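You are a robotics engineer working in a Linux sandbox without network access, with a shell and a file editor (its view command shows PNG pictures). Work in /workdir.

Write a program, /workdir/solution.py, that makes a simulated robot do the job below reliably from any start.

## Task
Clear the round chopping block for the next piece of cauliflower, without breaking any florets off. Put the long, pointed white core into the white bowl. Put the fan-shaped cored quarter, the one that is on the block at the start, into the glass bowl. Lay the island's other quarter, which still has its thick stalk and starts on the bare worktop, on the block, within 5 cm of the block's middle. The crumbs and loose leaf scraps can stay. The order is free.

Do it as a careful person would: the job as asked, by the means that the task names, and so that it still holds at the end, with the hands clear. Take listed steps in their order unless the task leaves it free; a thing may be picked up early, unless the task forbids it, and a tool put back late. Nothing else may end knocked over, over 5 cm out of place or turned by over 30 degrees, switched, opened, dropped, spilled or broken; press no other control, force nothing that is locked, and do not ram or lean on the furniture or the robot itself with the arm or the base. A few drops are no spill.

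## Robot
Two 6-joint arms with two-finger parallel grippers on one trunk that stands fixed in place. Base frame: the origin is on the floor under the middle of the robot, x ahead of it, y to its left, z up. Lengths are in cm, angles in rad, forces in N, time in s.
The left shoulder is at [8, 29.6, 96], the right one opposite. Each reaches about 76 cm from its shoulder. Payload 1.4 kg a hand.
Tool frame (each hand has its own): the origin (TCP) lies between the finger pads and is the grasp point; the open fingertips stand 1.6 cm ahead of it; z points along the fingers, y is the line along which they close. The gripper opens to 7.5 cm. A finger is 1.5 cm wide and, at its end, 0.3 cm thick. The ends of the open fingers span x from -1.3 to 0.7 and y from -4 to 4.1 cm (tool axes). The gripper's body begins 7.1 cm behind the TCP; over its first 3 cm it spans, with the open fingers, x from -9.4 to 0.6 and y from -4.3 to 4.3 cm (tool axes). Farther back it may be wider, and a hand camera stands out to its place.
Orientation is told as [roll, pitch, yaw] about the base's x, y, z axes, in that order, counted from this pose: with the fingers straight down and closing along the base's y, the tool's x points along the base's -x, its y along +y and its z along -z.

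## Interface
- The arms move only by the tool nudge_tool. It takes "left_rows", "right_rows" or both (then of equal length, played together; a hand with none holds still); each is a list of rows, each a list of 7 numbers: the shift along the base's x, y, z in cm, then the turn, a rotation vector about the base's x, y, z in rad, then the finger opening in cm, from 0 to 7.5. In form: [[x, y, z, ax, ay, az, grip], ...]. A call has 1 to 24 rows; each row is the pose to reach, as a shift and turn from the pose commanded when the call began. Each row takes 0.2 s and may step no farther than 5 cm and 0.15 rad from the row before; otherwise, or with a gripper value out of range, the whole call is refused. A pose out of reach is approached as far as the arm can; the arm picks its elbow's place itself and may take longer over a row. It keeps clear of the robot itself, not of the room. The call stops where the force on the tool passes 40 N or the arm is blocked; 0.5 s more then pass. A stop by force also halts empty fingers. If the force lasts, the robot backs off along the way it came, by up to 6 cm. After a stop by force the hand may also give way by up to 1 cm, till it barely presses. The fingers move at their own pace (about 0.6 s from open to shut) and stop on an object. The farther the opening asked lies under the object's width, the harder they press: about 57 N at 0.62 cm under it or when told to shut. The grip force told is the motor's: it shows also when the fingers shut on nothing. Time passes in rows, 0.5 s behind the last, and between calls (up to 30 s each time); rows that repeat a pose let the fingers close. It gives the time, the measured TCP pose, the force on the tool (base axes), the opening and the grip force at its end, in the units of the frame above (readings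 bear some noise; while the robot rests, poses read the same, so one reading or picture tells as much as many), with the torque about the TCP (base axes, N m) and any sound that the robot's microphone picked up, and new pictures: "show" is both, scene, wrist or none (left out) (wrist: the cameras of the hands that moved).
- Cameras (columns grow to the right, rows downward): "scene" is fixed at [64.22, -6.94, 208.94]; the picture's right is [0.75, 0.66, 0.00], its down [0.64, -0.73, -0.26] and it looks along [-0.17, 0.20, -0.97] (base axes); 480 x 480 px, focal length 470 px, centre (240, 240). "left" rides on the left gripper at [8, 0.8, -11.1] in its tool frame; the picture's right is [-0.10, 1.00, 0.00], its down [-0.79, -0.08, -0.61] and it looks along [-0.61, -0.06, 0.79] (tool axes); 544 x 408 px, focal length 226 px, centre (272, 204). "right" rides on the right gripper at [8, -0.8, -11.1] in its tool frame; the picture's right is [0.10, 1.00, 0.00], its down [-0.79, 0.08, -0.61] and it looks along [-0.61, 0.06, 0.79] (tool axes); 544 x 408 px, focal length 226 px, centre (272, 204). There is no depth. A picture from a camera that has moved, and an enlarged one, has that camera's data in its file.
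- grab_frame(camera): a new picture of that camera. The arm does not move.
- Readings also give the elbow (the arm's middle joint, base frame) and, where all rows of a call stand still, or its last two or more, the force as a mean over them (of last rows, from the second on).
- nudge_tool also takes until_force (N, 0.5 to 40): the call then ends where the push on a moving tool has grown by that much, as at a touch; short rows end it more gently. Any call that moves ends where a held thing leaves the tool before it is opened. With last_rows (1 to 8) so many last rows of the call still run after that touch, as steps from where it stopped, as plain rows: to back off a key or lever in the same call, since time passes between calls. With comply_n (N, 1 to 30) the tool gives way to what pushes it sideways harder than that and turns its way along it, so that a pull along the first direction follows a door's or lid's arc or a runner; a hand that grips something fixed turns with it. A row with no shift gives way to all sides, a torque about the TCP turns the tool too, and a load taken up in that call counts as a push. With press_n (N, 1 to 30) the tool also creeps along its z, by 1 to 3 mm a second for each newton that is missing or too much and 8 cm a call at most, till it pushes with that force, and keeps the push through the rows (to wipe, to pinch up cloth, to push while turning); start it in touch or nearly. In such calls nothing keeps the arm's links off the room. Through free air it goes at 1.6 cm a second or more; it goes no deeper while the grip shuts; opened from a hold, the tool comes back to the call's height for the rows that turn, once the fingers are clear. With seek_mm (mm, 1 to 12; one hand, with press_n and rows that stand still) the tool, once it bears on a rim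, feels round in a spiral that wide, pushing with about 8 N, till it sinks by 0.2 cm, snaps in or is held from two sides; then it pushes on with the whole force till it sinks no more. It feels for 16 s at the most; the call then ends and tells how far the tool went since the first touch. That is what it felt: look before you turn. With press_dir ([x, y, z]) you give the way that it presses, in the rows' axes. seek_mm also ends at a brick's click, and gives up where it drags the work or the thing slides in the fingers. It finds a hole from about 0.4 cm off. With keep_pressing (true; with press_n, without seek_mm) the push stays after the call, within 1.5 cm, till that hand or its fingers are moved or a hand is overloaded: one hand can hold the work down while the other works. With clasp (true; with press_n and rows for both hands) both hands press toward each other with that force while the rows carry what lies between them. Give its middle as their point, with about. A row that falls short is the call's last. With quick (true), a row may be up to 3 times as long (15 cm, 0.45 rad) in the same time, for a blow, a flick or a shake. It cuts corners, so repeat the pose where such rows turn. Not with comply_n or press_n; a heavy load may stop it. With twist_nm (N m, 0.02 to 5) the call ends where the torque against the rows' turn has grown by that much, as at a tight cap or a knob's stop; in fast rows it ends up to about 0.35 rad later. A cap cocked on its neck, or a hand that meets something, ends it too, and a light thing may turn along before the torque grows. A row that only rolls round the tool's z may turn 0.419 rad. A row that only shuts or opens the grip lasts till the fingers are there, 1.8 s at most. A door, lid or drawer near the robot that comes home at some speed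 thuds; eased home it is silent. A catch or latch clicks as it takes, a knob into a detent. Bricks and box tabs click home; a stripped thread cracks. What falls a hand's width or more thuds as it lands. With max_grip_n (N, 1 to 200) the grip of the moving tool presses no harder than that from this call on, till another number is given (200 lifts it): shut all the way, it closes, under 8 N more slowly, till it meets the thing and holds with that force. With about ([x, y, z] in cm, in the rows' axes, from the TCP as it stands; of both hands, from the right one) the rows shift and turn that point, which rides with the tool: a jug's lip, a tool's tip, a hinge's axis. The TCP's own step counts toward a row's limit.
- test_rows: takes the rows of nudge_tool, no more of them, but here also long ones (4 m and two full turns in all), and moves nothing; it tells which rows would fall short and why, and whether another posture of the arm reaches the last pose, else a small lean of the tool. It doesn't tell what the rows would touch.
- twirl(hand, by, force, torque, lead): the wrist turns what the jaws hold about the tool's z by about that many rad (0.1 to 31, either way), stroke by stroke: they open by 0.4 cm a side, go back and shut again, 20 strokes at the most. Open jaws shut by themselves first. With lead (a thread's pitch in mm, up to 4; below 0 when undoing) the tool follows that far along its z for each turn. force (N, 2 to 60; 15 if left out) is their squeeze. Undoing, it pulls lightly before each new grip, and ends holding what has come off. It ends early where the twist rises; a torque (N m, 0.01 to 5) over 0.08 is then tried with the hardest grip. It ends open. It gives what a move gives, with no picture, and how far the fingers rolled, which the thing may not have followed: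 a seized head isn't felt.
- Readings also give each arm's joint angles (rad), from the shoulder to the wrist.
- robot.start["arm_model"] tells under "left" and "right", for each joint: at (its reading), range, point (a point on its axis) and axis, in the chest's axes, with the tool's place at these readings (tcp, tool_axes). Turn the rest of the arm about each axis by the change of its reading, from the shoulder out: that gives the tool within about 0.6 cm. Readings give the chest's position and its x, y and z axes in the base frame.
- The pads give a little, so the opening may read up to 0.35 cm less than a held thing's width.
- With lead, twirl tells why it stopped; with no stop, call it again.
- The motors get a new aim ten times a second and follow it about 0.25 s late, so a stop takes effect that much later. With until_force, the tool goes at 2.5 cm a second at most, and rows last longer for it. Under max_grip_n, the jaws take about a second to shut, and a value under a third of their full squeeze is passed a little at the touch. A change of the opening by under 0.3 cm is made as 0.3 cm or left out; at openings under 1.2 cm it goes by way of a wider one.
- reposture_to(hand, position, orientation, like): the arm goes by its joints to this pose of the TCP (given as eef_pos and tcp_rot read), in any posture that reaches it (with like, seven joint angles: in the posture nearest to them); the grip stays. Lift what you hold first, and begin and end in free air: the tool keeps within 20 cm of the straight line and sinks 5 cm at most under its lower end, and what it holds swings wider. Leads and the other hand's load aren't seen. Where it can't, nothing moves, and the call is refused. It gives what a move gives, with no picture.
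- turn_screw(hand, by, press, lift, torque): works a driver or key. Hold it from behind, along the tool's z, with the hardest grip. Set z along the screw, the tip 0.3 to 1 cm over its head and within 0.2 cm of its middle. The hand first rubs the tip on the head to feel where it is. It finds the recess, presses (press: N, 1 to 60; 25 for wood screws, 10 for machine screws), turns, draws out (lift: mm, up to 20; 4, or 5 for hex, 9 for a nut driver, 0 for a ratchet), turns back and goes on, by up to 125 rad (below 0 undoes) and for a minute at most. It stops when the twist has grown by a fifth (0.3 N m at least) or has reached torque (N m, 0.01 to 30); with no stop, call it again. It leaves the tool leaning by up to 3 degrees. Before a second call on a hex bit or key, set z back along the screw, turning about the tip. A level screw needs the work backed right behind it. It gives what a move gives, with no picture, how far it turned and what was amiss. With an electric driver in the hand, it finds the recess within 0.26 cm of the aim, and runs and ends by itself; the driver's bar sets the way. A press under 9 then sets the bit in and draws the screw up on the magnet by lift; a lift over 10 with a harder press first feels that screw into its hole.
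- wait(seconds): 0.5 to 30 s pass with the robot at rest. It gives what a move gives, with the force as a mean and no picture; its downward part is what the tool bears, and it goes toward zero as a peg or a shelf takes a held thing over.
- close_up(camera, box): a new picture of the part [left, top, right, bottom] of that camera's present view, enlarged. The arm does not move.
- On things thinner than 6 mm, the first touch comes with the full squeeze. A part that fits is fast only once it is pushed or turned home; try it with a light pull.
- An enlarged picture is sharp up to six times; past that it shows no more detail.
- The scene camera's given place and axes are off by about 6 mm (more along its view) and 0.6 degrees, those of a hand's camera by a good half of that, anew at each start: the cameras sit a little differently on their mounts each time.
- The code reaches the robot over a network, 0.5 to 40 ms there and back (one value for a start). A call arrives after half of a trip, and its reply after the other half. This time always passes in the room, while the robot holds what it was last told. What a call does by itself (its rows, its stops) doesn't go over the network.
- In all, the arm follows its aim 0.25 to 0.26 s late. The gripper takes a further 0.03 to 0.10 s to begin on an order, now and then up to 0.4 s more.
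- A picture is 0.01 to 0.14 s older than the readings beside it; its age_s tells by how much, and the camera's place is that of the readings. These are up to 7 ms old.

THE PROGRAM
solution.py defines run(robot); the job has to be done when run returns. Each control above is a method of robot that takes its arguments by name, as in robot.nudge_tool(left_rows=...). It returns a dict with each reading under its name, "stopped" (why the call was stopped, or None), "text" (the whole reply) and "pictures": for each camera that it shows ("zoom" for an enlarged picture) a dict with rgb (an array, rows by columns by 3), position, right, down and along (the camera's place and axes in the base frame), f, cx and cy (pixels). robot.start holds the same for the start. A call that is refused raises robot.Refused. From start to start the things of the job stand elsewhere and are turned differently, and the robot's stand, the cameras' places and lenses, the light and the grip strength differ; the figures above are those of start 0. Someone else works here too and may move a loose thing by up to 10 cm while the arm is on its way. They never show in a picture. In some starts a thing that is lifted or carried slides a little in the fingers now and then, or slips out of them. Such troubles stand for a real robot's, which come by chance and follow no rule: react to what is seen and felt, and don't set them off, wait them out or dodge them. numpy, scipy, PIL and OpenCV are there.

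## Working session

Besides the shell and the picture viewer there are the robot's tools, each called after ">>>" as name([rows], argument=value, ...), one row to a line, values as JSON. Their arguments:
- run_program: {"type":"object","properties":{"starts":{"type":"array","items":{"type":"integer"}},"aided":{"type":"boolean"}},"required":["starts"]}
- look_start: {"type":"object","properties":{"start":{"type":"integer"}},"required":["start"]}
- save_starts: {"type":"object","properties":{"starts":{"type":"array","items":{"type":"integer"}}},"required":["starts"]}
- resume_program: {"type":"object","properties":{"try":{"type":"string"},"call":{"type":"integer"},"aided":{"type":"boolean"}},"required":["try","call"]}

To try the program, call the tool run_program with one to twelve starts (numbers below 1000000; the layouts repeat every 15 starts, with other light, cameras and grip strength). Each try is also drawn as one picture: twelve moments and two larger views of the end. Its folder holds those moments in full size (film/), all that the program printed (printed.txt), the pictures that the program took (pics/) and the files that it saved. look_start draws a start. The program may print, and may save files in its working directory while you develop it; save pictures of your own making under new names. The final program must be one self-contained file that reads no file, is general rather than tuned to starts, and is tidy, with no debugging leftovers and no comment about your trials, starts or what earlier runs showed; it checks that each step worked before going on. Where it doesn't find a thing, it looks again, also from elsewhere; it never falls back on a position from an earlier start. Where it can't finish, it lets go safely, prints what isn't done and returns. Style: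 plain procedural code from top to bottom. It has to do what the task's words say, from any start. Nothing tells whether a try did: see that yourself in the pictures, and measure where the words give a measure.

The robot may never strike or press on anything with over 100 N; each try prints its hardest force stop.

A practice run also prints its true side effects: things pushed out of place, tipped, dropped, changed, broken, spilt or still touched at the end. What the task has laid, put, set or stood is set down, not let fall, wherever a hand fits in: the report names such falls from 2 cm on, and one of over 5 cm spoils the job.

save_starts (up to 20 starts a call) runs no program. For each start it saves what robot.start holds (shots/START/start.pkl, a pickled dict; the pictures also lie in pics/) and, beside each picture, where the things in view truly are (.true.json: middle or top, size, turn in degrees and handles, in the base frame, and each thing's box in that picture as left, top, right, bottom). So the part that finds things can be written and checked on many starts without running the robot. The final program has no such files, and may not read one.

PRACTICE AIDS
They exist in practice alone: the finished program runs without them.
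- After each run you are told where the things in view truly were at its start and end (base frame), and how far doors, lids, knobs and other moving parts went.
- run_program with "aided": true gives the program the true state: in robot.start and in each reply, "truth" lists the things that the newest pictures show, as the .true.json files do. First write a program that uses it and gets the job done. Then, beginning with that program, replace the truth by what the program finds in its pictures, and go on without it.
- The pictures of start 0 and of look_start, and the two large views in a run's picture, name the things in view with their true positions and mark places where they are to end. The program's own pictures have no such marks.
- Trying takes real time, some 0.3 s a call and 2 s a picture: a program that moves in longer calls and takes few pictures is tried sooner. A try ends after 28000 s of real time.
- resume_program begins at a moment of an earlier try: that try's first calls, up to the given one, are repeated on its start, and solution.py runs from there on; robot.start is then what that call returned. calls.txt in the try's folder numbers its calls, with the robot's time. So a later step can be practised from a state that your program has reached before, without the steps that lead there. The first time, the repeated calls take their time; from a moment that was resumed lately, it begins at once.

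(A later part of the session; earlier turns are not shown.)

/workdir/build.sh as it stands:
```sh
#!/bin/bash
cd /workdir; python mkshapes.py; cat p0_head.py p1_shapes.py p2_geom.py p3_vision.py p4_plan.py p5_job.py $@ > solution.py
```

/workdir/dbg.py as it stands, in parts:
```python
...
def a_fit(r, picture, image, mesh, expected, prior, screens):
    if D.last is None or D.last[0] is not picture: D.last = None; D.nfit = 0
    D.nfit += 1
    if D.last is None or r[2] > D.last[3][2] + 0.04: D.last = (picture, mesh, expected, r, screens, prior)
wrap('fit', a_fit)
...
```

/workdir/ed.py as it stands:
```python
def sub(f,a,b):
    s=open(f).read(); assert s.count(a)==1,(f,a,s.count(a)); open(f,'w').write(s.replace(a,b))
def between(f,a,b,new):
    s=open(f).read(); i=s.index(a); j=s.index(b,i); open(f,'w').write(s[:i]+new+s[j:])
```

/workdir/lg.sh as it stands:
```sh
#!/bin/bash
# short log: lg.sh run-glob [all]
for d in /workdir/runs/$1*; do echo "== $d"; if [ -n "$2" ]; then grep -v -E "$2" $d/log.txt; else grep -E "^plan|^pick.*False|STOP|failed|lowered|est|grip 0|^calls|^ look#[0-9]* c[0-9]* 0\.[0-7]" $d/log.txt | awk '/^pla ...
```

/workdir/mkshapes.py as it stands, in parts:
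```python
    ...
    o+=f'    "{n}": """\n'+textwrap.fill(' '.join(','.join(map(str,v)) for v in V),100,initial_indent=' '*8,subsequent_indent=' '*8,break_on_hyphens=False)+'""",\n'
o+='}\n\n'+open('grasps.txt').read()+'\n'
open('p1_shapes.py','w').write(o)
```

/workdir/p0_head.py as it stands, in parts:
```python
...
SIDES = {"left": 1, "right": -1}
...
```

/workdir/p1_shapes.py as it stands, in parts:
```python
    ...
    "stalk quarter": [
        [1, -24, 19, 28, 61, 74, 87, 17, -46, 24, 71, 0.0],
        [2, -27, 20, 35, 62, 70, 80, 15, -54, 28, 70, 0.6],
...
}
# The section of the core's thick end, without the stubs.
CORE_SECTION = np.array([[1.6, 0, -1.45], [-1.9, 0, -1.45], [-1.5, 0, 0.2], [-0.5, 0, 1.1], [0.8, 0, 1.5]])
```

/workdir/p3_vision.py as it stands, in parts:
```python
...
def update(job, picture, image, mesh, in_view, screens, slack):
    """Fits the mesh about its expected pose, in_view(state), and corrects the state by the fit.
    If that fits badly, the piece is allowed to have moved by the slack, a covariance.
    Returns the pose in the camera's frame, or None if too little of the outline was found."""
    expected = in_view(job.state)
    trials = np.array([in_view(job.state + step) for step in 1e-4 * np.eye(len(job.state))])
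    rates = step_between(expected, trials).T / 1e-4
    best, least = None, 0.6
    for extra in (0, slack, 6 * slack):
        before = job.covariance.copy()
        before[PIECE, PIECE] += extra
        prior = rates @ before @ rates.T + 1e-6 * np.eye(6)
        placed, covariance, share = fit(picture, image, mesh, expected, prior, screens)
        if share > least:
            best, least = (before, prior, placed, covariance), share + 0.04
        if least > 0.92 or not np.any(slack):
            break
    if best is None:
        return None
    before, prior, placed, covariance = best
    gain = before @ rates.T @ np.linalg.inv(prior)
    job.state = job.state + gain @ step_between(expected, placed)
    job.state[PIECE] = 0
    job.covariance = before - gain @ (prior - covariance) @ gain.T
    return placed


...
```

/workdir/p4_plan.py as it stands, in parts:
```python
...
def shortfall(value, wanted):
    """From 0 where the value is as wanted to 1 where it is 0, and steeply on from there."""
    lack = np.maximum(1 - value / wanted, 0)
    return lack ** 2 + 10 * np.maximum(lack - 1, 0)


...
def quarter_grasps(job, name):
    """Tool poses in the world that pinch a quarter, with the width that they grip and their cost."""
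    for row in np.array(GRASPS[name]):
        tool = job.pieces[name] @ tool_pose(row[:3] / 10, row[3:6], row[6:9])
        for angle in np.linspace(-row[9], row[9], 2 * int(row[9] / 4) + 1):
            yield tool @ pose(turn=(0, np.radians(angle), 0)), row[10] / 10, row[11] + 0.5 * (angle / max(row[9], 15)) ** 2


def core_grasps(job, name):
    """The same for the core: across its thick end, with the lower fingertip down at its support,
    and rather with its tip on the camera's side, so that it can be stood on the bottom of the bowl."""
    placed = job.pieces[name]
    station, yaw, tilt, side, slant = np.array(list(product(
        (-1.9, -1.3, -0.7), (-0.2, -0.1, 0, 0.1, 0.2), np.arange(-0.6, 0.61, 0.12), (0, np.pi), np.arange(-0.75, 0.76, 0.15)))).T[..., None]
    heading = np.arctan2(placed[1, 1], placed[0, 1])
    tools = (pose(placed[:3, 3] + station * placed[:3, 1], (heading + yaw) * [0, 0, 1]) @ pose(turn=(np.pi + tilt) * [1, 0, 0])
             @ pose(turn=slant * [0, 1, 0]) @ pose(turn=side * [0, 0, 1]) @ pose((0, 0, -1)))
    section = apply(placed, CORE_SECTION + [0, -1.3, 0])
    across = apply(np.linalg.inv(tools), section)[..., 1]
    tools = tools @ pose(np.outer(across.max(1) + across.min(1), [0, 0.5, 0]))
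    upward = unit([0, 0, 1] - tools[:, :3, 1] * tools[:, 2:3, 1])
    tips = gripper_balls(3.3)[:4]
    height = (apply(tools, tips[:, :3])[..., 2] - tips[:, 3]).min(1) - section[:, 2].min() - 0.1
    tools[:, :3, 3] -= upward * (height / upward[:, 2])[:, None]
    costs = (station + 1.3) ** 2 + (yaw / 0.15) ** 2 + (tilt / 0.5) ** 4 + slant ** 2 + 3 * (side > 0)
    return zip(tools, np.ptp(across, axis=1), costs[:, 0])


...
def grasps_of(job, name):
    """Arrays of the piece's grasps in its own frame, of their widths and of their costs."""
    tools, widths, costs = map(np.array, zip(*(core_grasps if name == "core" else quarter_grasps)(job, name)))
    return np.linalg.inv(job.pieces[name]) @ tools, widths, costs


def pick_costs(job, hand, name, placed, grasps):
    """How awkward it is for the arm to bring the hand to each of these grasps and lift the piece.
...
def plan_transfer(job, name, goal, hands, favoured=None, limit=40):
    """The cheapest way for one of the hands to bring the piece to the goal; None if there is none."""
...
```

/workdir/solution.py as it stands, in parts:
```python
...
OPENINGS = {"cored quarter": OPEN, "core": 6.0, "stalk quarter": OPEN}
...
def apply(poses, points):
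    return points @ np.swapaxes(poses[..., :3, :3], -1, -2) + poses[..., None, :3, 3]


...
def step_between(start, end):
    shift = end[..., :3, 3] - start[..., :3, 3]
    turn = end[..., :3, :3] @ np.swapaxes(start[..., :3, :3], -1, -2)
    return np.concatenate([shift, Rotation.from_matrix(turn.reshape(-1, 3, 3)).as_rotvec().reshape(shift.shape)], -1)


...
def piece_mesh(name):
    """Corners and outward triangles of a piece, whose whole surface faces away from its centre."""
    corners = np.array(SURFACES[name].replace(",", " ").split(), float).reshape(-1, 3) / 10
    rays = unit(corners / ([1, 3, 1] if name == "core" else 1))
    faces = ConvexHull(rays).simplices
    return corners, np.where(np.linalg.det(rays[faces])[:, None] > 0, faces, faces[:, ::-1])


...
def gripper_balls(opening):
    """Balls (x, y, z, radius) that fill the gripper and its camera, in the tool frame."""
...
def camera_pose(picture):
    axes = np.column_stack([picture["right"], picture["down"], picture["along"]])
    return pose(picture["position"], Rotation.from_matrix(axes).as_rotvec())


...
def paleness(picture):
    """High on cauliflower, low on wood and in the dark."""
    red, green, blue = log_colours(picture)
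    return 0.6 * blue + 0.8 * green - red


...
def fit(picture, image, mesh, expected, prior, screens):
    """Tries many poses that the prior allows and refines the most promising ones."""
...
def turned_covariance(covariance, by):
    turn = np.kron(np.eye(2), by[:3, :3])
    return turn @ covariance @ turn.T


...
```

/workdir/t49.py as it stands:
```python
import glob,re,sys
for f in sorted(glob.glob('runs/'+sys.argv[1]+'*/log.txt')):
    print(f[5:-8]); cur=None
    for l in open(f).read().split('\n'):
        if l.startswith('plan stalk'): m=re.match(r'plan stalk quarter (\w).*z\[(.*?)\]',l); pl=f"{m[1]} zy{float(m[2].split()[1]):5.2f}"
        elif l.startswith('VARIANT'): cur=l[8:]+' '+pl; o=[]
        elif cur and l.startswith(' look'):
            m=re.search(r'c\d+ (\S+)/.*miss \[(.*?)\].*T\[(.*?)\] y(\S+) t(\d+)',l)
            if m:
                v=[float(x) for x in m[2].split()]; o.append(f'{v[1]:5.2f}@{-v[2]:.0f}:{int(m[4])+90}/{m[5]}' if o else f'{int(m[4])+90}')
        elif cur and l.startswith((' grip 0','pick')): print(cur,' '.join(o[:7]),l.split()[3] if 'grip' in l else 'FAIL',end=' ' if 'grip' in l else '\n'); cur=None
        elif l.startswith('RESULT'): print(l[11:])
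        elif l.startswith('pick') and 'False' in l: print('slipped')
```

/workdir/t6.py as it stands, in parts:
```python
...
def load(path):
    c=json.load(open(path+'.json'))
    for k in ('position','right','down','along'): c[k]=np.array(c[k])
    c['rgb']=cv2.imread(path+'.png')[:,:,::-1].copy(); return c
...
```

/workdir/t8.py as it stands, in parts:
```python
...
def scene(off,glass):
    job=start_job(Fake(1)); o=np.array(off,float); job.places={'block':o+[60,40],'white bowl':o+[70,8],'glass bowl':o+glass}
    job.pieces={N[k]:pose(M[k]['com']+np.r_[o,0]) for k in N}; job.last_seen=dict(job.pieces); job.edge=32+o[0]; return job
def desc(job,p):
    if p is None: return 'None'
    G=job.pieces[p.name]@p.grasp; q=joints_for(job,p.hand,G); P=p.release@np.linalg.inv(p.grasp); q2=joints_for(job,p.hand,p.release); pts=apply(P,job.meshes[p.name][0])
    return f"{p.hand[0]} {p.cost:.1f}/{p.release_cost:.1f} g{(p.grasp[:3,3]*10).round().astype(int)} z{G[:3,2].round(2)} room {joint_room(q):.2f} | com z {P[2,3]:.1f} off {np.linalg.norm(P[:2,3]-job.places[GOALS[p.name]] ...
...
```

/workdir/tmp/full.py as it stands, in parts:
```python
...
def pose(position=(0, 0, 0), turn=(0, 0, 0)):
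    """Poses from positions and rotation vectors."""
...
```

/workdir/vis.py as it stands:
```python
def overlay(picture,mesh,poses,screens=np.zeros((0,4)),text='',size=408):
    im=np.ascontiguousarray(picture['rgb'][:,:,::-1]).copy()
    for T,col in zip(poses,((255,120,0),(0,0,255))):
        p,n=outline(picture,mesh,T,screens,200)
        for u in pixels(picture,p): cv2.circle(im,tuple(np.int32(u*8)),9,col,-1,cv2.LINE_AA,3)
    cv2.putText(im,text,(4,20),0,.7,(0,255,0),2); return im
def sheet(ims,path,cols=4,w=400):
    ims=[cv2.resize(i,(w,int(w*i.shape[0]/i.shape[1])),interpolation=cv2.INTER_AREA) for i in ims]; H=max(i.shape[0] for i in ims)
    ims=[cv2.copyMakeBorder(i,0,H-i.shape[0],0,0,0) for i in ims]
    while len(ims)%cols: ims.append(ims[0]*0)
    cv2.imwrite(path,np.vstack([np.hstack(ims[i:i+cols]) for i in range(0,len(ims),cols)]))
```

>>> run_program(starts=[154,155,156], aided=true)

```text
start 154: the program ran to its end; ended at 455 s after 400 calls; force stops 0; side effects: none; picture: runs/033_start154/film.png
truly, at the start (base frame, cm): cauliflower core middle [56.2, 44.8, 102.0], turned 90.0 degrees; white bowl middle [70.0, 8.0, 95.9], turned 90.0 degrees; cored cauliflower quarter middle [55.4, 26.8, 105.4], turned 90.0 degrees; glass bowl middle [42.6, -3.2, 96.1], turned -48.0 degrees; cauliflower quarter middle [40.0, 18.9, 98.4], turned -90.0 degrees; chopping block top [60.0, 40.0, 99.2], turned 90.0 degrees; small leaf scrap middle [49.2, 37.6, 99.5], turned 90.0 degrees; cauliflower floret middle [39.6, 24.4, 95.1], turned -90.0 degrees; green leaf scrap middle [48.8, 32.9, 99.7], turned 90.0 degrees; cauliflower floret middle [37.3, 21.0, 94.0], turned -90.0 degrees; cauliflower floret middle [42.3, 21.4, 93.9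], turned -90.0 degrees; cauliflower floret middle [37.2, 17.4, 94.4], turned -90.0 degrees; cauliflower floret middle [52.5, 28.6, 104.6], turned 90.0 degrees; cauliflower floret middle [37.8, 16.0, 96.5], turned -90.0 degrees; cauliflower floret middle [42.8, 17.6, 94.2], turned -90.0 degrees; cauliflower floret middle [53.5, 27.0, 102.0], turned 90.0 degrees
truly, at the end (base frame, cm): cauliflower core middle [56.2, 44.8, 102.0], turned 90.0 degrees; white bowl middle [70.0, 8.0, 95.9], turned 90.0 degrees; cored cauliflower quarter middle [55.4, 26.8, 105.4], turned 90.0 degrees; glass bowl middle [42.6, -3.2, 96.1], turned -48.0 degrees; cauliflower quarter middle [40.5, 19.3, 98.4], turned -86.0 degrees; chopping block top [60.0, 40.0, 99.2], turned 90.0 degrees; small leaf scrap middle [49.2, 37.6, 99.5], turned 90.0 degrees; green leaf scrap middle [48.8, 32.9, 99.7], turned 90.0 degrees; cauliflower floret middle [39.7, 24.7, 95.1], turned -86.0 degrees; cauliflower floret middle [52.5, 28.6, 104.6], turned 90.0 degrees; cauliflower floret middle [37.7, 21.3, 94.0], turned -86.0 degrees; cauliflower floret middle [42.6, 22.0, 93.9], turned -86.0 degrees; cauliflower floret middle [37.8, 17.7, 94.4], turned -86.0 degrees; cauliflower crumb middle [56.2, 51.4, 99.3], turned 90.0 degrees; cauliflower floret middle [38.4, 16.3, 96.5], turned -86.0 degrees; cauliflower floret middle [53.5, 27.0, 102.0], turned 90.0 degrees

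start 155: the program ran to its end; ended at 452 s after 406 calls; force stops 0; side effects: none; picture: runs/033_start155/film.png
truly, at the start (base frame, cm): cauliflower core middle [56.2, 4.8, 102.0], turned 90.0 degrees; white bowl middle [70.0, -32.0, 95.9], turned 90.0 degrees; cored cauliflower quarter middle [55.4, -13.2, 105.4], turned 90.0 degrees; glass bowl middle [45.5, -51.4, 96.1], turned -13.0 degrees; cauliflower quarter middle [40.0, -21.1, 98.4], turned -90.0 degrees; chopping block top [60.0, 0.0, 99.2], turned 90.0 degrees; cauliflower floret middle [37.8, -24.0, 96.5], turned -90.0 degrees; cauliflower leaf middle [42.7, -24.8, 96.7], turned -90.0 degrees; cauliflower floret middle [37.2, -22.6, 94.4], turned -90.0 degrees; cauliflower floret middle [42.6, -23.6, 96.4], turned -90.0 degrees; cauliflower floret middle [42.8, -22.4, 94.2], turned -90.0 degrees; cauliflower floret middle [37.3, -19.0, 94.0], turned -90.0 degrees; cauliflower floret middle [42.3, -18.6, 93.9], turned -90.0 degrees; cauliflower floret middle [39.6, -15.6, 95.1], turned -90.0 degrees; east island top drawer middle [55.2, 25.0, 76.2], slid to 0.0 (shut 0.0, open 42.0); sheet pan middle [66.4, 32.8, 92.6], turned 72.0 degrees
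truly, at the end (base frame, cm): cauliflower core middle [56.2, 4.8, 102.0], turned 90.0 degrees; white bowl middle [70.0, -32.0, 95.9], turned 90.0 degrees; cored cauliflower quarter middle [55.4, -13.2, 105.4], turned 90.0 degrees; glass bowl middle [45.5, -51.4, 96.1], turned -13.0 degrees; cauliflower quarter middle [41.2, -20.5, 98.4], turned -88.0 degrees; chopping block top [60.0, 0.0, 99.2], turned 90.0 degrees; cauliflower floret middle [39.1, -23.5, 96.5], turned -88.0 degrees; cauliflower leaf middle [44.1, -24.2, 96.7], turned -88.0 degrees; cauliflower floret middle [38.5, -22.1, 94.4], turned -88.0 degrees; cauliflower floret middle [43.9, -23.0, 96.4], turned -88.0 degrees; cauliflower floret middle [38.4, -18.5, 94.0], turned -88.0 degrees; cauliflower floret middle [44.0, -21.7, 94.2], turned -88.0 degrees; cauliflower floret middle [43.4, -18.0, 93.9], turned -88.0 degrees; cauliflower floret middle [40.6, -15.1, 95.1], turned -88.0 degrees
truly, parts that move: east island top drawer slides from 0 (shut) to 420 (open) mm: 0 at the start, 0 to 0 on the way, 0 at the end; west island top drawer slides from 0 (shut) to 420 (open) mm: 0 at the start, 0 to 0 on the way, 0 at the end

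start 156: the program ran to its end; ended at 330 s after 271 calls; force stops 0; side effects: none; picture: runs/033_start156/film.png
truly, at the start (base frame, cm): cauliflower core middle [61.2, 29.8, 102.0], turned 90.0 degrees; white bowl middle [75.0, -7.0, 95.9], turned 90.0 degrees; cored cauliflower quarter middle [60.4, 11.8, 105.4], turned 90.0 degrees; glass bowl middle [51.6, -14.5, 96.1], turned 7.0 degrees; cauliflower quarter middle [45.0, 3.9, 98.4], turned -90.0 degrees; chopping block top [65.0, 25.0, 99.2], turned 90.0 degrees; cauliflower floret middle [44.6, 9.4, 95.1], turned -90.0 degrees; small leaf scrap middle [54.2, 22.6, 99.5], turned 90.0 degrees; cauliflower floret middle [42.3, 6.0, 94.0], turned -90.0 degrees; green leaf scrap middle [53.8, 17.9, 99.7], turned 90.0 degrees; cauliflower floret middle [47.3, 6.4, 93.9], turned -90.0 degrees; cauliflower floret middle [42.2, 2.4, 94.4], turned -90.0 degrees; cauliflower floret middle [47.8, 2.6, 94.2], turned -90.0 degrees; cauliflower floret middle [42.8, 1.0, 96.5], turned -90.0 degrees; cauliflower floret middle [47.6, 1.4, 96.4], turned -90.0 degrees; cauliflower floret middle [57.5, 13.6, 104.6], turned 90.0 degrees
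truly, at the end (base frame, cm): cauliflower core middle [61.2, 29.8, 102.0], turned 90.0 degrees; white bowl middle [75.0, -7.0, 95.9], turned 90.0 degrees; cored cauliflower quarter middle [60.4, 11.8, 105.4], turned 90.0 degrees; glass bowl middle [51.6, -14.5, 96.1], turned 7.0 degrees; cauliflower quarter middle [45.2, 4.6, 98.4], turned -77.0 degrees; chopping block top [65.0, 25.0, 99.2], turned 90.0 degrees; small leaf scrap middle [54.2, 22.6, 99.5], turned 90.0 degrees; cauliflower crumb middle [61.2, 36.4, 99.3], turned 90.0 degrees; cauliflower crumb middle [51.7, 15.6, 99.4], turned 90.0 degrees; green leaf scrap middle [53.8, 17.9, 99.7], turned 90.0 degrees
truly, parts that move: west island top drawer slides from 0 (shut) to 420 (open) mm: 0 at the start, 0 to 0 on the way, 0 at the end
```

```bash
cd /workdir && python t49.py 033 | sed -E 's/ +/ /g'; tail -2 runs/033_start156/log.txt
```

```text
033_start154
2.0 l zy-0.16 0 0.05@4:0/0 -0.07@2:0/0 0.10@0:0/0 w6.47 [6.47, 6.47, 6.47, 6.47, 6.51] 0.12 T[39.9, 18.8, 100.8] y-90 t1
2.6 l zy-0.12 6 0.12@4:6/0 0.00@2:6/0 0.03@-0:6/0 w6.47 [6.47, 6.47, 6.47, 6.47, 6.51] 0.53 T[39.8, 19.2, 101.6] y-85 t1
3.2 l zy-0.19 2 0.02@3:2/0 0.17@2:2/0 0.03@-0:2/0 w6.25 [2.26, 0.0] 0.00 T[39.6, 21.0, 98.4] y-114 t0
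2.0 l zy-0.31 -24 -0.08@4:-24/0 0.10@2:-24/0 -0.01@0:-24/0 w6.7 [6.7, 6.7, 6.7, 6.73, 6.73] 0.09 T[39.7, 21.1, 101.5] y-114 t1
2.6 l zy-0.18 -8 -0.02@3:-8/0 0.04@2:-8/0 -0.03@-0:-8/0 w6.47 [6.47, 6.47, 6.47, 6.51, 6.51] 0.03 T[40.0, 18.9, 100.8] y-98 t1
3.8 l zy-0.17 -4 0.13@3:-4/0 -0.04@2:-4/0 0.16@0:-4/0 w2.18 slipped
3.2 l zy-0.03 11 0.02@4:11/0 -0.07@2:11/0 0.16@-0:11/0 w6.33 [6.33, 6.33, 6.33, 6.36, 6.36] 0.24 T[40.1, 20.7, 101.0] y-79 t0
2.6 l zy-0.15 5 -0.11@4:5/0 -0.07@3:5/0 0.04@2:5/0 0.27@-0:5/0 0.13@0:5/0 w6.33 [6.33, 6.33, 6.29, 6.33, 6.33] 0.15 T[40.4, 19.4, 101.0] y-86 t1
033_start155
2.0 r zy 0.16 0 0.07@3:0/0 0.05@2:0/0 0.21@-0:0/0 0.00@0:0/0 w6.73 [6.73, 6.73, 6.73, 6.76, 6.76] 0.02 T[39.9, -21.1, 101.0] y-90 t2
2.6 r zy 0.20 1 -0.01@4:1/8 -0.10@2:1/8 -0.08@0:1/8 w6.64 [6.64, 6.64, 6.64, 6.67, 6.7] 0.14 T[41.1, -20.9, 101.5] y-89 t6
3.2 r zy 0.21 2 -0.10@3:2/8 -0.17@2:2/8 -0.06@0:2/8 w6.41 [6.41, 6.41, 6.38, 6.41, 6.44] 0.06 T[40.6, -21.3, 100.8] y-88 t6
2.0 r zy 0.23 4 -0.06@3:4/8 -0.02@2:4/8 -0.07@0:4/8 w6.67 [6.67, 6.67, 6.67, 6.7, 6.7] 0.08 T[40.8, -20.9, 100.9] y-86 t3
2.6 r zy 0.16 1 -0.05@3:1/0 -0.04@2:1/0 0.07@-0:1/0 w6.7 [6.7, 6.7, 6.7, 6.73, 6.73] 0.02 T[40.8, -20.1, 100.9] y-89 t2
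3.8 r zy 0.24 4 0.10@4:4/8 0.13@2:4/8 0.06@0:4/8 w6.23 [6.21, 6.21, 6.21, 6.23, 6.26] 0.04 T[40.7, -21.2, 101.7] y-86 t9
3.2 r zy 0.27 6 -0.11@3:6/8 0.01@2:6/8 0.00@-0:6/8 w6.44 [6.44, 6.44, 6.44, 6.47, 6.47] 0.06 T[40.4, -21.3, 101.0] y-84 t8
2.6 r zy 0.25 5 0.02@3:5/8 0.08@2:5/8 0.11@0:5/8 w6.67 [6.67, 6.67, 6.67, 6.7, 6.7] 0.04 T[40.7, -21.0, 100.8] y-85 t5
033_start156
2.0 l zy-0.13 0 -0.03@3:0/0 0.07@2:0/0 0.06@-0:0/0 w6.4 [6.4, 6.4, 6.38, 6.41, 6.42] 0.05 T[45.0, 3.9, 100.9] y-91 t1
2.6 l zy-0.18 -3 0.03@4:-3/0 0.03@2:-3/0 0.13@0:-3/0 w6.4 [6.4, 6.4, 6.38, 6.4, 6.41] 0.07 T[45.5, 3.6, 100.8] y-94 t1
3.2 l zy-0.14 -5 0.03@3:-5/9 -0.06@2:-5/9 0.05@-0:-5/9 w2.26 slipped
2.0 l zy-0.11 7 0.11@3:7/8 0.12@2:7/8 -0.05@-0:7/8 w6.64 [6.64, 6.64, 6.62, 6.66, 6.66] 0.40 T[44.8, 4.8, 101.0] y-84 t8
2.6 l zy-0.18 -1 0.07@3:-1/0 0.14@2:-1/0 0.02@-0:-1/0 w6.53 [6.53, 6.53, 6.53, 6.53, 6.55] 0.18 T[45.4, 3.6, 101.3] y-92 t0
3.8 l zy-0.19 3 -0.11@3:3/0 -0.10@2:3/0 -0.06@-0:3/0 w2.17 slipped
plan None stalk quarter
calls 271
```

```bash
cd /workdir && python - <<'E'
from ed import *
between('grasps.txt','        [1, -24, 19','}\n','''        [3, -29, 21, 38, 62, 68, 83, 9, -55, 36, 67, 0.0],
        [2, -27, 20, 35, 62, 70, 84, 12, -52, 36, 69, 0.6]],
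''')
sub('grasps.txt','# The section of','''# The hand turns about this point in the tool frame, where the pads meet the piece.
PAD_POINTS = {"cored quarter": np.zeros(3), "stalk quarter": np.array([0.7, 0, -1.3])}
# The section of''')
sub('p4_plan.py','''            yield tool @ pose(turn=(0, np.radians(angle), 0)), row[10] / 10, row[11] + 0.5 * (angle / max(row[9], 15)) ** 2
''','''            turn = pose(PAD_POINTS[name], (0, np.radians(angle), 0)) @ pose(-PAD_POINTS[name])
            yield tool @ turn, row[10] / 10, row[11] + 0.5 * (angle / row[9]) ** 2
''')
E
./build.sh; cat t8.py | head -30; cat > t50.py <<'E'
from t8 import *
import json,glob
np.set_printoptions(suppress=True,linewidth=200)
L={}
for f in glob.glob('shots/*/pics/*scene*.true.json'):
    T=json.load(open(f)); T=T if isinstance(T,list) else T.get('things',T)
    g=[t for t in T if t['name']=='glass bowl']; b=[t for t in T if t['name']=='chopping block']
    if g and b: L[int(f.split('/')[1])%15]=(np.array(b[0]['top'][:2])-[60,40],np.array((g[0].get('centre') or g[0].get('middle'))[:2]))
import pickle; pickle.dump(L,open('tmp/layouts.pkl','wb'))
n='stalk quarter'
for k,(off,glass) in sorted(L.items()):
    o=[]
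    for d in ((0,0),(-.5,.5),(-1,1)):
        job=scene(off,glass-off+d); job.pieces={n:job.pieces[n]}
        g,_,own=grasps_of(job,n); c={h:own+pick_costs(job,h,n,job.pieces[n],g) for h in SIDES}; h=min(c,key=lambda h:c[h].min()); i=c[h].argmin()
        o.append(f'{h[0]} {c[h].min():.1f} row{i//19} {(i%19-9)*4}')
    print(k,off,(glass-off).round(1),' | '.join(o))
E
python t50.py
```

```text
from t6 import *
import sys
def scene(off,glass):
    job=start_job(Fake(1)); o=np.array(off,float); job.places={'block':o+[60,40],'white bowl':o+[70,8],'glass bowl':o+glass}
    job.pieces={N[k]:pose(M[k]['com']+np.r_[o,0]) for k in N}; job.last_seen=dict(job.pieces); job.edge=32+o[0]; return job
def desc(job,p):
    if p is None: return 'None'
    G=job.pieces[p.name]@p.grasp; q=joints_for(job,p.hand,G); P=p.release@np.linalg.inv(p.grasp); q2=joints_for(job,p.hand,p.release); pts=apply(P,job.meshes[p.name][0])
    return f"{p.hand[0]} {p.cost:.1f}/{p.release_cost:.1f} g{(p.grasp[:3,3]*10).round().astype(int)} z{G[:3,2].round(2)} room {joint_room(q):.2f} | com z {P[2,3]:.1f} off {np.linalg.norm(P[:2,3]-job.places[GOALS[p.name]]):.1f} tilt {np.degrees(np.arccos(P[2,2])):.0f} low {pts[:,2].min()-92.3:.1f} fall {(pts[:,2]-ground(job,pts[:,:2])).min():.1f} room {joint_room(q2):.2f} gap {arm_clearance(job,p.hand,q2,OPENINGS[p.name],p.name):.1f}"
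if __name__=='__main__':
  for off,glass in (((0,0),(42.7,-9.6)),((0,0),(46,1.5)),((5,5),(44.2,-7.5)),((0,-40),(44,-11.4)),((5,-15),(44,-5)),((0,-30),(44,-5))):
    job=scene(off,glass); print(off,glass)
    for name in GOALS:
        t0=time.time(); p=plan_transfer(job,name,GOALS[name],list(SIDES)); print('  ',name[:5],desc(job,p),f'{time.time()-t0:.0f}s'); job.pieces.pop(name)
0 [5. 5.] [44.2 -7.5] l 0.6 row0 12 | l 0.6 row0 12 | l 0.6 row0 8
1 [0. 0.] [45.6 -4.5] l 0.7 row0 4 | l 0.7 row0 -4 | l 0.7 row0 -8
2 [0. 0.] [44.8 -4.2] l 0.7 row0 -4 | l 0.7 row0 -8 | l 0.8 row0 -12
3 [0. 0.] [45.2  1.5] l 1.1 row0 -24 | l 3.1 row0 -24 | l inf row0 -36
4 [0. 0.] [42.6 -3.2] l 0.9 row0 -20 | l 1.1 row0 -24 | l 1.6 row0 -24
5 [  0. -40.] [ 45.5 -11.4] r 0.6 row0 12 | r 0.6 row0 12 | r 0.6 row0 12
6 [  5. -15.] [46.6  0.5] l 1.0 row0 -16 | l 1.0 row0 -20 | l 1.2 row0 -24
7 [0. 0.] [43.4 -6.5] l 0.6 row0 12 | l 0.7 row0 0 | l 0.7 row0 -4
8 [0. 0.] [43.7 -7.5] l 0.6 row0 12 | l 0.6 row0 12 | l 0.6 row0 8
9 [0. 0.] [46.  -7.2] l 0.6 row0 12 | l 0.6 row0 12 | l 0.6 row0 12
10 [0. 0.] [44.2 -1.8] l 0.9 row0 -20 | l 1.1 row0 -24 | l 1.3 row0 -24
11 [5. 5.] [43.4 -9.8] l 0.6 row0 12 | l 0.6 row0 12 | l 0.6 row0 12
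12 [0. 0.] [44.4 -5.7] l 0.6 row0 4 | l 0.7 row0 0 | l 0.7 row0 -8
13 [0. 0.] [42.7 -9.6] l 0.6 row0 12 | l 0.6 row0 12 | l 0.6 row0 12
14 [  0. -30.] [45.  -3.2] r 0.7 row0 -8 | r 0.8 row0 -12 | r 0.9 row0 -16
```

```bash
cd /workdir && cat > t51.py <<'E'
import pickle,glob,sys
from solution import *
from multiprocessing import Pool
np.set_printoptions(suppress=True,linewidth=200)
m=piece_mesh('stalk quarter'); slack=np.diag(np.square([0.4,0.4,0.1,0.03,0.03,0.1]))
def tr(v):
    for t in v['truth']:
        if t['name']=='cauliflower quarter' and 'centre' in t: return np.r_[t['centre'],t['yaw'],t['tilt']]
def work(f):
    V=pickle.load(open(f,'rb')); out=[]; prev=None
    for i,v in enumerate(V):
        if v['n']!=len(m[0]): prev=None; continue
        t=tr(v)
        if t is None or t[2]>99.3: prev=None; continue
        d=np.linalg.norm(v['expected'][:3,3])
        if prev is not None and d<pd+2.5 and v['prior'][0,0]>0:
            view=camera_pose(v['picture']); S=turned_covariance(slack,np.linalg.inv(view))
            P=v['prior']; yaw=view[2,:3]; s=yaw@P[3:,3:]@yaw
            k=6 if s>0.05 else 1 if s>0.0095 else 0
            P0=P-k*S; w,U=np.linalg.eigh(P0); P0=U@np.diag(np.maximum(np.abs(w),1e-5))@U.T if k else P
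            img=paleness(v['picture']); R=[fit(v['picture'],img,m,v['expected'],P0+e*S,v['screens']) for e in (0,1,6)]
            out.append(dict(f=f,i=i,k=k,true=t-prev,shares=[r[2] for r in R],steps=[step_between(v['expected'],r[0]) for r in R],d=d))
        prev=t; pd=d
    return out
if __name__=='__main__':
    F=sorted(glob.glob('runs/02[14569]*/views.pkl')+glob.glob('runs/03[123]*/views.pkl'))
    with Pool(2) as p: O=sum(p.map(work,F,1),[])
    pickle.dump(O,open('tmp/jumps.pkl','wb')); print(len(O))
E
time OMP_NUM_THREADS=1 python t51.py; cat > t52.py <<'E'
import pickle,numpy as np
O=pickle.load(open('tmp/jumps.pkl','rb'))
def size(s): return np.linalg.norm(s*[1,1,1,5,5,5])
for o in O: t=o['true']; o['m']=np.hypot(np.linalg.norm(t[:3]),5*np.radians(np.hypot(t[3],t[4])))
for lo,hi in ((0,.15),(.15,.5),(.5,1),(1,99)):
    S=[o for o in O if lo<=o['m']<hi]; g=np.array([max(o['shares'][1:])-o['shares'][0] for o in S]); s0=np.array([o['shares'][0] for o in S])
    print(lo,hi,len(S),'share0 pct',np.percentile(s0,[2,10,50,90]).round(2),'gain pct',np.percentile(g,[10,50,90,97,100]).round(2))
for o in O:
    j=int(np.argmax(o['shares'])); g=o['shares'][j]-o['shares'][0]
    if g>0.04 and size(o['steps'][j])>0.6 or o['m']>.6: print(o['f'][5:17],o['i'],f"true {o['m']:.1f}",np.round(o['shares'],2),[round(size(s),1) for s in o['steps']])
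E
python t52.py | cut -c1-110 | sed 's/np.float64//g'
```

```text
367
0 0.15 308 share0 pct [0.78 0.84 0.9  0.97] gain pct [-0.03  0.01  0.06  0.08  0.13]
0.15 0.5 33 share0 pct [0.72 0.75 0.83 0.92] gain pct [-0.05 -0.    0.05  0.08  0.09]
0.5 1 9 share0 pct [0.78 0.79 0.82 0.85] gain pct [0.01 0.07 0.11 0.12 0.12]
1 99 17 share0 pct [0.4  0.52 0.66 0.81] gain pct [0.04 0.15 0.3  0.45 0.55]
021_start48/ 20 true 0.0 [0.78 0.85 0.87] [(0.1), (0.5), (1.1)]
021_start49/ 21 true 1.2 [0.57 0.79 0.84] [(0.4), (1.0), (1.3)]
021_start49/ 22 true 1.2 [0.73 0.87 0.88] [(0.2), (0.6), (0.8)]
021_start55/ 19 true 1.4 [0.62 0.86 0.73] [(0.6), (1.1), (1.4)]
021_start55/ 20 true 1.4 [0.83 0.96 0.82] [(0.3), (1.1), (1.4)]
021_start55/ 22 true 1.6 [0.63 0.88 0.87] [(0.8), (1.2), (1.4)]
021_start55/ 23 true 1.6 [0.86 0.88 0.91] [(0.3), (0.4), (0.5)]
021_start59/ 18 true 0.7 [0.81 0.82 0.89] [(0.4), (0.7), (0.9)]
021_start59/ 19 true 0.1 [0.86 0.95 0.95] [(0.9), (1.0), (0.9)]
021_start59/ 20 true 1.3 [0.66 0.86 0.88] [(0.5), (0.8), (0.8)]
021_start59/ 24 true 3.7 [0.49 0.65 0.68] [(0.5), (1.0), (2.4)]
021_start59/ 25 true 2.6 [0.36 0.69 0.91] [(1.2), (2.5), (3.1)]
021_start59/ 27 true 0.0 [0.82 0.88 0.84] [(0.8), (0.9), (2.0)]
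021_start59/ 30 true 1.4 [0.65 0.67 0.64] [(0.6), (1.2), (3.0)]
021_start59/ 31 true 1.5 [0.73 0.78 0.85] [(0.7), (0.8), (0.8)]
021_start59/ 34 true 0.2 [0.8  0.85 0.75] [(0.1), (0.6), (0.8)]
021_start59/ 35 true 0.7 [0.79 0.89 0.75] [(0.2), (0.5), (0.9)]
024_start81/ 17 true 0.8 [0.83 0.86 0.81] [(0.3), (0.8), (0.7)]
024_start81/ 18 true 0.5 [0.77 0.86 0.86] [(0.7), (0.8), (1.0)]
026_start134 23 true 1.5 [0.69 0.86 0.85] [(0.3), (1.2), (1.6)]
029_start134 7 true 0.7 [0.86 0.92 0.89] [(0.4), (0.5), (0.6)]
029_start134 8 true 0.9 [0.81 0.83 0.77] [(0.5), (0.8), (1.1)]
031_start154 18 true 0.9 [0.82 0.82 0.69] [(0.3), (0.9), (1.9)]
031_start160 18 true 1.6 [0.68 0.78 0.81] [(0.8), (1.1), (2.9)]
032_start152 27 true 1.3 [0.54 0.83 0.87] [(0.5), (1.0), (2.0)]
032_start153 6 true 0.0 [0.85 0.91 0.86] [(0.3), (0.8), (0.6)]
032_start153 7 true 0.0 [0.89 0.92 0.97] [(0.1), (0.5), (0.6)]
032_start160 21 true 0.0 [0.84 0.88 0.93] [(0.2), (0.5), (0.8)]
032_start160 28 true 0.0 [0.91 0.87 0.99] [(0.5), (0.5), (1.0)]
032_start160 31 true 0.0 [0.8  0.82 0.93] [(0.2), (1.4), (1.3)]
032_start160 34 true 0.0 [0.88 0.95 0.91] [(0.3), (0.7), (0.9)]
032_start160 35 true 0.8 [0.82 0.89 0.91] [(0.6), (0.6), (1.2)]
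032_start160 38 true 0.0 [0.8  0.92 0.88] [(0.5), (0.7), (1.5)]
032_start160 40 true 0.0 [0.89 0.93 0.94] [(0.3), (0.5), (0.8)]
032_start164 12 true 0.8 [0.78 0.9  0.9 ] [(0.5), (0.6), (0.8)]
032_start164 33 true 1.3 [0.79 0.95 0.92] [(0.5), (0.8), (1.0)]
032_start164 41 true 0.7 [0.85 0.89 0.93] [(0.1), (0.4), (1.0)]
032_start164 42 true 1.4 [0.75 0.84 0.81] [(0.6), (1.1), (2.5)]
033_start154 3 true 0.0 [0.84 0.94 0.9 ] [(0.5), (0.7), (1.5)]
033_start154 21 true 2.8 [0.66 0.61 0.6 ] [(3.1), (3.1), (2.5)]
033_start156 10 true 0.0 [0.93 0.94 1.  ] [(0.1), (0.3), (0.6)]
real	0m30.727s
user	0m50.497s
sys	0m8.918s
```

```bash
cd /workdir && cat > t53.py <<'E'
import pickle,glob,sys,numpy as np
for f in sorted(glob.glob('runs/'+sys.argv[1]+'*/views.pkl')):
    V=pickle.load(open(f,'rb')); last={}
    for i,v in enumerate(V):
        for t in v['truth']:
            if any(k in t['name'] for k in ('scrap','rib','bowl','pan')) and 'centre' in t:
                p=np.r_[t['centre'],t['yaw']]; n=t['name']
                if n in last and (np.linalg.norm(p[:3]-last[n][1][:3])>.35 or abs(p[3]-last[n][1][3])>3): print(f[5:17],n,'views',last[n][0],i,'mesh',v['n'],(p-last[n][1]).round(1))
                last[n]=(i,p)
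E
for r in 019 02 031; do python t53.py $r; done | cut -c1-120 | head -40; ./lg.sh 031_start150 'match|vessels' | sed -n '/plan stalk/,$p' | tail -12
```

```text
020_start44/ glass bowl views 8 9 mesh 110 [ 0.5  0.3  0.  -3. ]
026_start149 pale leaf rib views 21 22 mesh 110 [  0.7   0.6   0.  -10. ]
026_start149 pale leaf rib views 26 35 mesh 220 [ 1.7  0.6  0.  13. ]
031_start164 glass bowl views 9 10 mesh 110 [ 0.6 -0.2  0.   3. ]
031_start171 white bowl views 13 14 mesh 220 [-0.3 -0.1  0.  -4. ]
 look#26 c118 0.96/1 step [ 0. -0. 0.] 0d miss [ 0.06 -0.09 -1.71] [-0. 0. 0.] w7.47 lag [ 0.4 -0.2 0.3] T[45.0, 23.9, 98.4] y-89 t0
 look#27 c121 0.91/1 step [0. 0. 0.] 0d miss [-0.08 0.07 0.06] [ 0. -0. 0.] w7.47 lag [-0.1 0.2 0.2] T[45.0, 23.9, 98.4] y-89 t0
 grip 0 c122 w6.97 F27.6 dz 0.0
pick c124 True
 look#28 c125 0.90/1 step [ 0.1 -0.1 0.1] 1d miss [-0.1 -0.1 -0.03] [-1. -0. 1.] w6.97 lag [ 0.7 -0. 2.3] T[45.0, 24.1, 101.2] y-89 t2
 look#29 c129 0.91/1 step [ 0. -0.1 0.1] 4d miss [-0.18 -0.08 -0.01] [-0. 3. 0.] w6.97 lag [0.2 0.3 0.5] T[65.0, 45.2, 108.8] y-96 t3
 lowered c138 off [0.7 0.1 0.2] com [ 66.8 44.7 102.8] F [-1.3, -0.7, -2.5]
 est [ 65.4 44.9 106.4] T[65.3, 45.6, 106.3] y-95 t6
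placed c139 [ 66.8 44.7 102.8]
 grip 7.5 c140 w7.5 F0.1 dz 0.0
survey c148 ['cored quarter', 'stalk quarter', 'core'] {'core', 'cored quarter'}
calls 148
```

```bash
cd /workdir && ls runs/031_start150/film | head -20; sed -n 120,130p runs/031_start150/calls.txt | cut -c1-260; python - <<'E'
import glob,json
for f in sorted(glob.glob('runs/031_start150/pics/*scene*.json')):
    print(f[-22:],end=' ')
print()
import pickle
V=pickle.load(open('runs/031_start150/views.pkl','rb'))
for i,v in enumerate(V):
    print(i,v['n'],[(t['name'][:5],t.get('centre') or t.get('top')) for t in v['truth'] if 'scrap' in t['name']],end=' | ') if any('scrap' in t['name'] for t in v['truth']) else 0
E
```

```text
00_0s.png
01_21s.png
02_40s.png
03_58s.png
04_71s.png
05_87s.png
06_112s.png
07_134s.png
08_153s.png
09_171s.png
10_195s.png
11_216s.png
120 178.0 s nudge_tool
121 178.0 s grab_frame
122 184.0 s nudge_tool
123 186.0 s nudge_tool
124 187.3 s nudge_tool
125 187.3 s grab_frame
126 189.5 s nudge_tool
127 193.6 s nudge_tool
128 194.8 s nudge_tool
129 194.8 s grab_frame
130 194.9 s grab_frame
50/pics/000_scene.json 50/pics/004_scene.json 50/pics/046_scene.json 50/pics/065_scene.json 50/pics/107_scene.json 50/pics/128_scene.json 50/pics/155_scene.json 50/pics/173_scene.json 
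2 200 [('green', [53.8, 37.9, 99.7])] | 3 200 [('green', [53.8, 37.9, 99.7]), ('small', [54.2, 42.6, 99.5])] | 4 200 [('green', [53.8, 37.9, 99.7]), ('small', [54.2, 42.6, 99.5])] | 5 200 [('green', [53.8, 37.9, 99.7]), ('small', [54.2, 42.6, 99.5])] | 6 200 [('green', [53.8, 37.9, 99.7]), ('small', [54.2, 42.6, 99.5])] | 7 200 [('green', [53.8, 37.9, 99.7])] | 8 200 [('green', [53.8, 37.9, 99.7])] | 9 200 [('green', [53.8, 37.9, 99.7])] | 11 110 [('small', [54.2, 42.6, 99.5]), ('green', [53.8, 37.9, 99.7])] | 12 110 [('small', [54.2, 42.6, 99.5]), ('green', [53.8, 37.9, 99.7])] | 13 110 [('small', [54.2, 42.6, 99.5]), ('green', [53.8, 37.9, 99.7])] | 14 110 [('small', [54.2, 42.6, 99.5]), ('green', [53.8, 37.9, 99.7])] | 15 110 [('small', [54.2, 42.6, 99.5])] | 16 110 [('small', [54.2, 42.6, 99.5])] | 
```

```bash
cd /workdir && python - <<'E'
import cv2,numpy as np
ims=[]
for n in ('065','107','128','155','173'):
    im=cv2.imread(f'runs/031_start150/pics/{n}_scene.png')[70:250,130:310]; ims.append(cv2.resize(im,(300,300),interpolation=cv2.INTER_CUBIC))
cv2.imwrite('tmp/a.png',np.hstack(ims))
E
```

```text
(no output)
```

View /workdir/tmp/a.png

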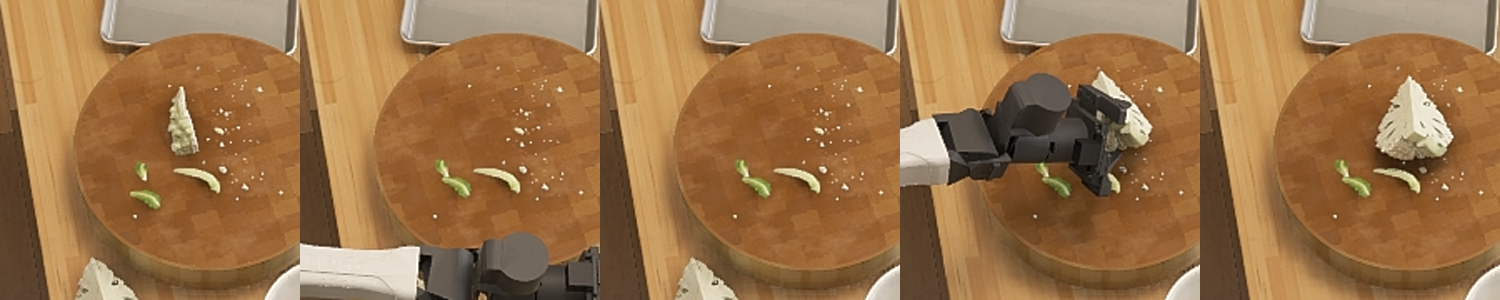

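```bash
cd /workdir && cat > t54.py <<'E'
from t8 import *
import pickle
from multiprocessing import Pool
L=pickle.load(open('tmp/layouts.pkl','rb'))
def work(k):
    off,glass=L[k]; job=scene(off,glass-off); job.pieces['cored quarter']=pose(np.r_[glass,96.9])
    p=plan_transfer(job,'core','white bowl',list(SIDES))
    B=gripper_balls(6.0); B=B[B[:,2]<-2]; G=job.pieces['core']@p.grasp
    return f'{k} '+desc(job,p)+f' rear {(apply(G,B[:,:3])[:,2]-B[:,3]).min()-99.2:.1f}'
if __name__=='__main__':
    with Pool(2) as p: print('\n'.join(p.map(work,(0,3,5,6,8,14))))
E
OMP_NUM_THREADS=1 python t54.py; python - <<'E'
from ed import *
sub('p4_plan.py','''    tips = gripper_balls(3.3)[:4]
    height = (apply(tools, tips[:, :3])[..., 2] - tips[:, 3]).min(1) - section[:, 2].min() - 0.1
    tools[:, :3, 3] -= upward * (height / upward[:, 2])[:, None]
    costs = (station + 1.3) ** 2 + (yaw / 0.15) ** 2 + (tilt / 0.5) ** 4 + slant ** 2 + 3 * (side > 0)
    return zip(tools, np.ptp(across, axis=1), costs[:, 0])
''','''
    def height_of(balls):
        return (apply(tools, balls[:, :3])[..., 2] - balls[:, 3]).min(1, keepdims=True) - section[:, 2].min()

    tools[:, :3, 3] -= upward * (height_of(gripper_balls(3.3)[:4]) - 0.1) / upward[:, 2:]
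    over_scraps = height_of(gripper_balls(OPENINGS[name])[24:]) - 0.8
    costs = ((station + 1.3) ** 2 + (yaw / 0.15) ** 2 + (tilt / 0.5) ** 4 + slant ** 2 + 3 * (side > 0)
             + 3 * shortfall(over_scraps, 1.5))
    return zip(tools, np.ptp(across, axis=1), costs[:, 0])
''')
E
./build.sh; python -c "
from solution import *
print(gripper_balls(6)[22:26])"; OMP_NUM_THREADS=1 python t54.py
```

```text
0 l 3.7/2.2 g[-10 -16  10] z[ 0.44  0.3  -0.85] room 0.34 | com z 99.6 off 0.1 tilt 84 low 0.0 fall 0.0 room 0.31 gap 1.0 rear 1.2
3 l 2.9/2.1 g[ -9 -16   8] z[ 0.34  0.3  -0.89] room 0.40 | com z 99.3 off 0.2 tilt 74 low 0.0 fall 0.0 room 0.33 gap 1.0 rear 1.6
5 r 4.0/2.0 g[-10 -18  10] z[ 0.37  0.47 -0.8 ] room 0.19 | com z 98.9 off 0.1 tilt 69 low 0.0 fall 0.0 room 0.34 gap 1.0 rear 0.3
6 l 7.8/4.8 g[-13 -22  11] z[ 0.54  0.3  -0.79] room 0.43 | com z 99.6 off 4.8 tilt 94 low 0.0 fall 0.0 room 0.29 gap 0.8 rear 0.8
8 l 2.9/2.1 g[ -9 -16   8] z[ 0.34  0.3  -0.89] room 0.40 | com z 99.3 off 0.2 tilt 74 low 0.0 fall 0.0 room 0.33 gap 1.0 rear 1.6
14 r 8.1/2.0 g[-11 -25  11] z[ 0.46  0.48 -0.74] room 0.08 | com z 98.8 off 0.3 tilt 66 low 0.0 fall 0.0 room 0.35 gap 1.0 rear -0.1
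[[-4.18 -3.72 -2.7   0.72]
 [-4.18  3.72 -2.7   0.72]
 [-0.35 -4.05 -4.1   1.05]
 [-0.35  4.05 -4.1   1.05]]
0 l 4.4/2.2 g[-10 -13   9] z[ 0.47  0.1  -0.88] room 0.19 | com z 99.6 off 0.3 tilt 88 low 0.0 fall 0.0 room 0.32 gap 1.0 rear 1.8
3 l 3.1/2.1 g[ -9 -16   8] z[ 0.34  0.3  -0.89] room 0.40 | com z 99.3 off 0.2 tilt 74 low 0.0 fall 0.0 room 0.33 gap 1.0 rear 1.6
5 r 5.1/2.0 g[-10 -17  10] z[ 0.41  0.34 -0.85] room 0.16 | com z 98.8 off 0.2 tilt 63 low 0.0 fall 0.0 room 0.34 gap 1.0 rear 1.2
6 l 7.9/5.8 g[-10 -13   9] z[ 0.47  0.1  -0.88] room 0.32 | com z 100.3 off 5.1 tilt 87 low 0.4 fall 0.2 room 0.28 gap 0.9 rear 1.8
8 l 3.1/2.1 g[ -9 -16   8] z[ 0.34  0.3  -0.89] room 0.40 | com z 99.3 off 0.2 tilt 74 low 0.0 fall 0.0 room 0.33 gap 1.0 rear 1.6
14 l 14.0/11.1 g[-12 -14  10] z[ 0.56  0.15 -0.82] room 0.35 | com z 101.6 off 7.1 tilt 101 low 2.1 fall 0.9 room 0.26 gap 0.9 rear 1.4
```

```bash
cd /workdir && python - <<'E'
from ed import *
between('p4_plan.py','''
    def height_of(balls):''','''    return zip(tools, np.ptp''','''
    def height_of(balls):
        return (apply(tools, balls[:, :3])[..., 2] - balls[:, 3]).min(1, keepdims=True) - section[:, 2].min()

    tools[:, :3, 3] -= upward * (height_of(gripper_balls(3.3)[:4]) - 0.1) / upward[:, 2:]
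    gripper = gripper_balls(OPENINGS[name])
    over_scraps = height_of(gripper[gripper[:, 2] < -4]) - 0.8
    costs = (station + 1.3) ** 2 + (yaw / 0.15) ** 2 + (tilt / 0.5) ** 4 + slant ** 2 + 3 * (side > 0)
    costs += 2 * shortfall(over_scraps, 1.2)
''')
sub('p4_plan.py','''across its thick end, with the lower fingertip down at its support,
    and rather with its tip on the camera's side, so that it can be stood on the bottom of the bowl."""''','''across its thick end, with the lower fingertip down at its support and
    the rest of the hand above the scraps, and rather with its tip on the camera's side, so that it
    can be stood on the bottom of the bowl."""''')
sub('p3_vision.py','share + 0.04','share + 0.06')
sub('dbg.py','D.last[3][2] + 0.04','D.last[3][2] + 0.06')
E
./build.sh; OMP_NUM_THREADS=1 python t54.py; ./build.sh dbg.py
```

```text
0 l 4.1/2.2 g[-10 -16  10] z[ 0.44  0.3  -0.85] room 0.34 | com z 99.6 off 0.1 tilt 84 low 0.0 fall 0.0 room 0.31 gap 1.0 rear 1.2
3 l 2.9/2.1 g[ -9 -16   8] z[ 0.34  0.3  -0.89] room 0.40 | com z 99.3 off 0.2 tilt 74 low 0.0 fall 0.0 room 0.33 gap 1.0 rear 1.6
5 r 4.5/2.0 g[-10 -17  10] z[ 0.41  0.34 -0.85] room 0.16 | com z 98.8 off 0.2 tilt 63 low 0.0 fall 0.0 room 0.34 gap 1.0 rear 1.2
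6 l 7.9/5.8 g[-10 -13   9] z[ 0.47  0.1  -0.88] room 0.32 | com z 100.3 off 5.1 tilt 87 low 0.4 fall 0.2 room 0.28 gap 0.9 rear 1.8
8 l 2.9/2.1 g[ -9 -16   8] z[ 0.34  0.3  -0.89] room 0.40 | com z 99.3 off 0.2 tilt 74 low 0.0 fall 0.0 room 0.33 gap 1.0 rear 1.6
14 l 13.7/11.1 g[-12 -14  10] z[ 0.56  0.15 -0.82] room 0.35 | com z 101.6 off 7.1 tilt 101 low 2.1 fall 0.9 room 0.26 gap 0.9 rear 1.4
```

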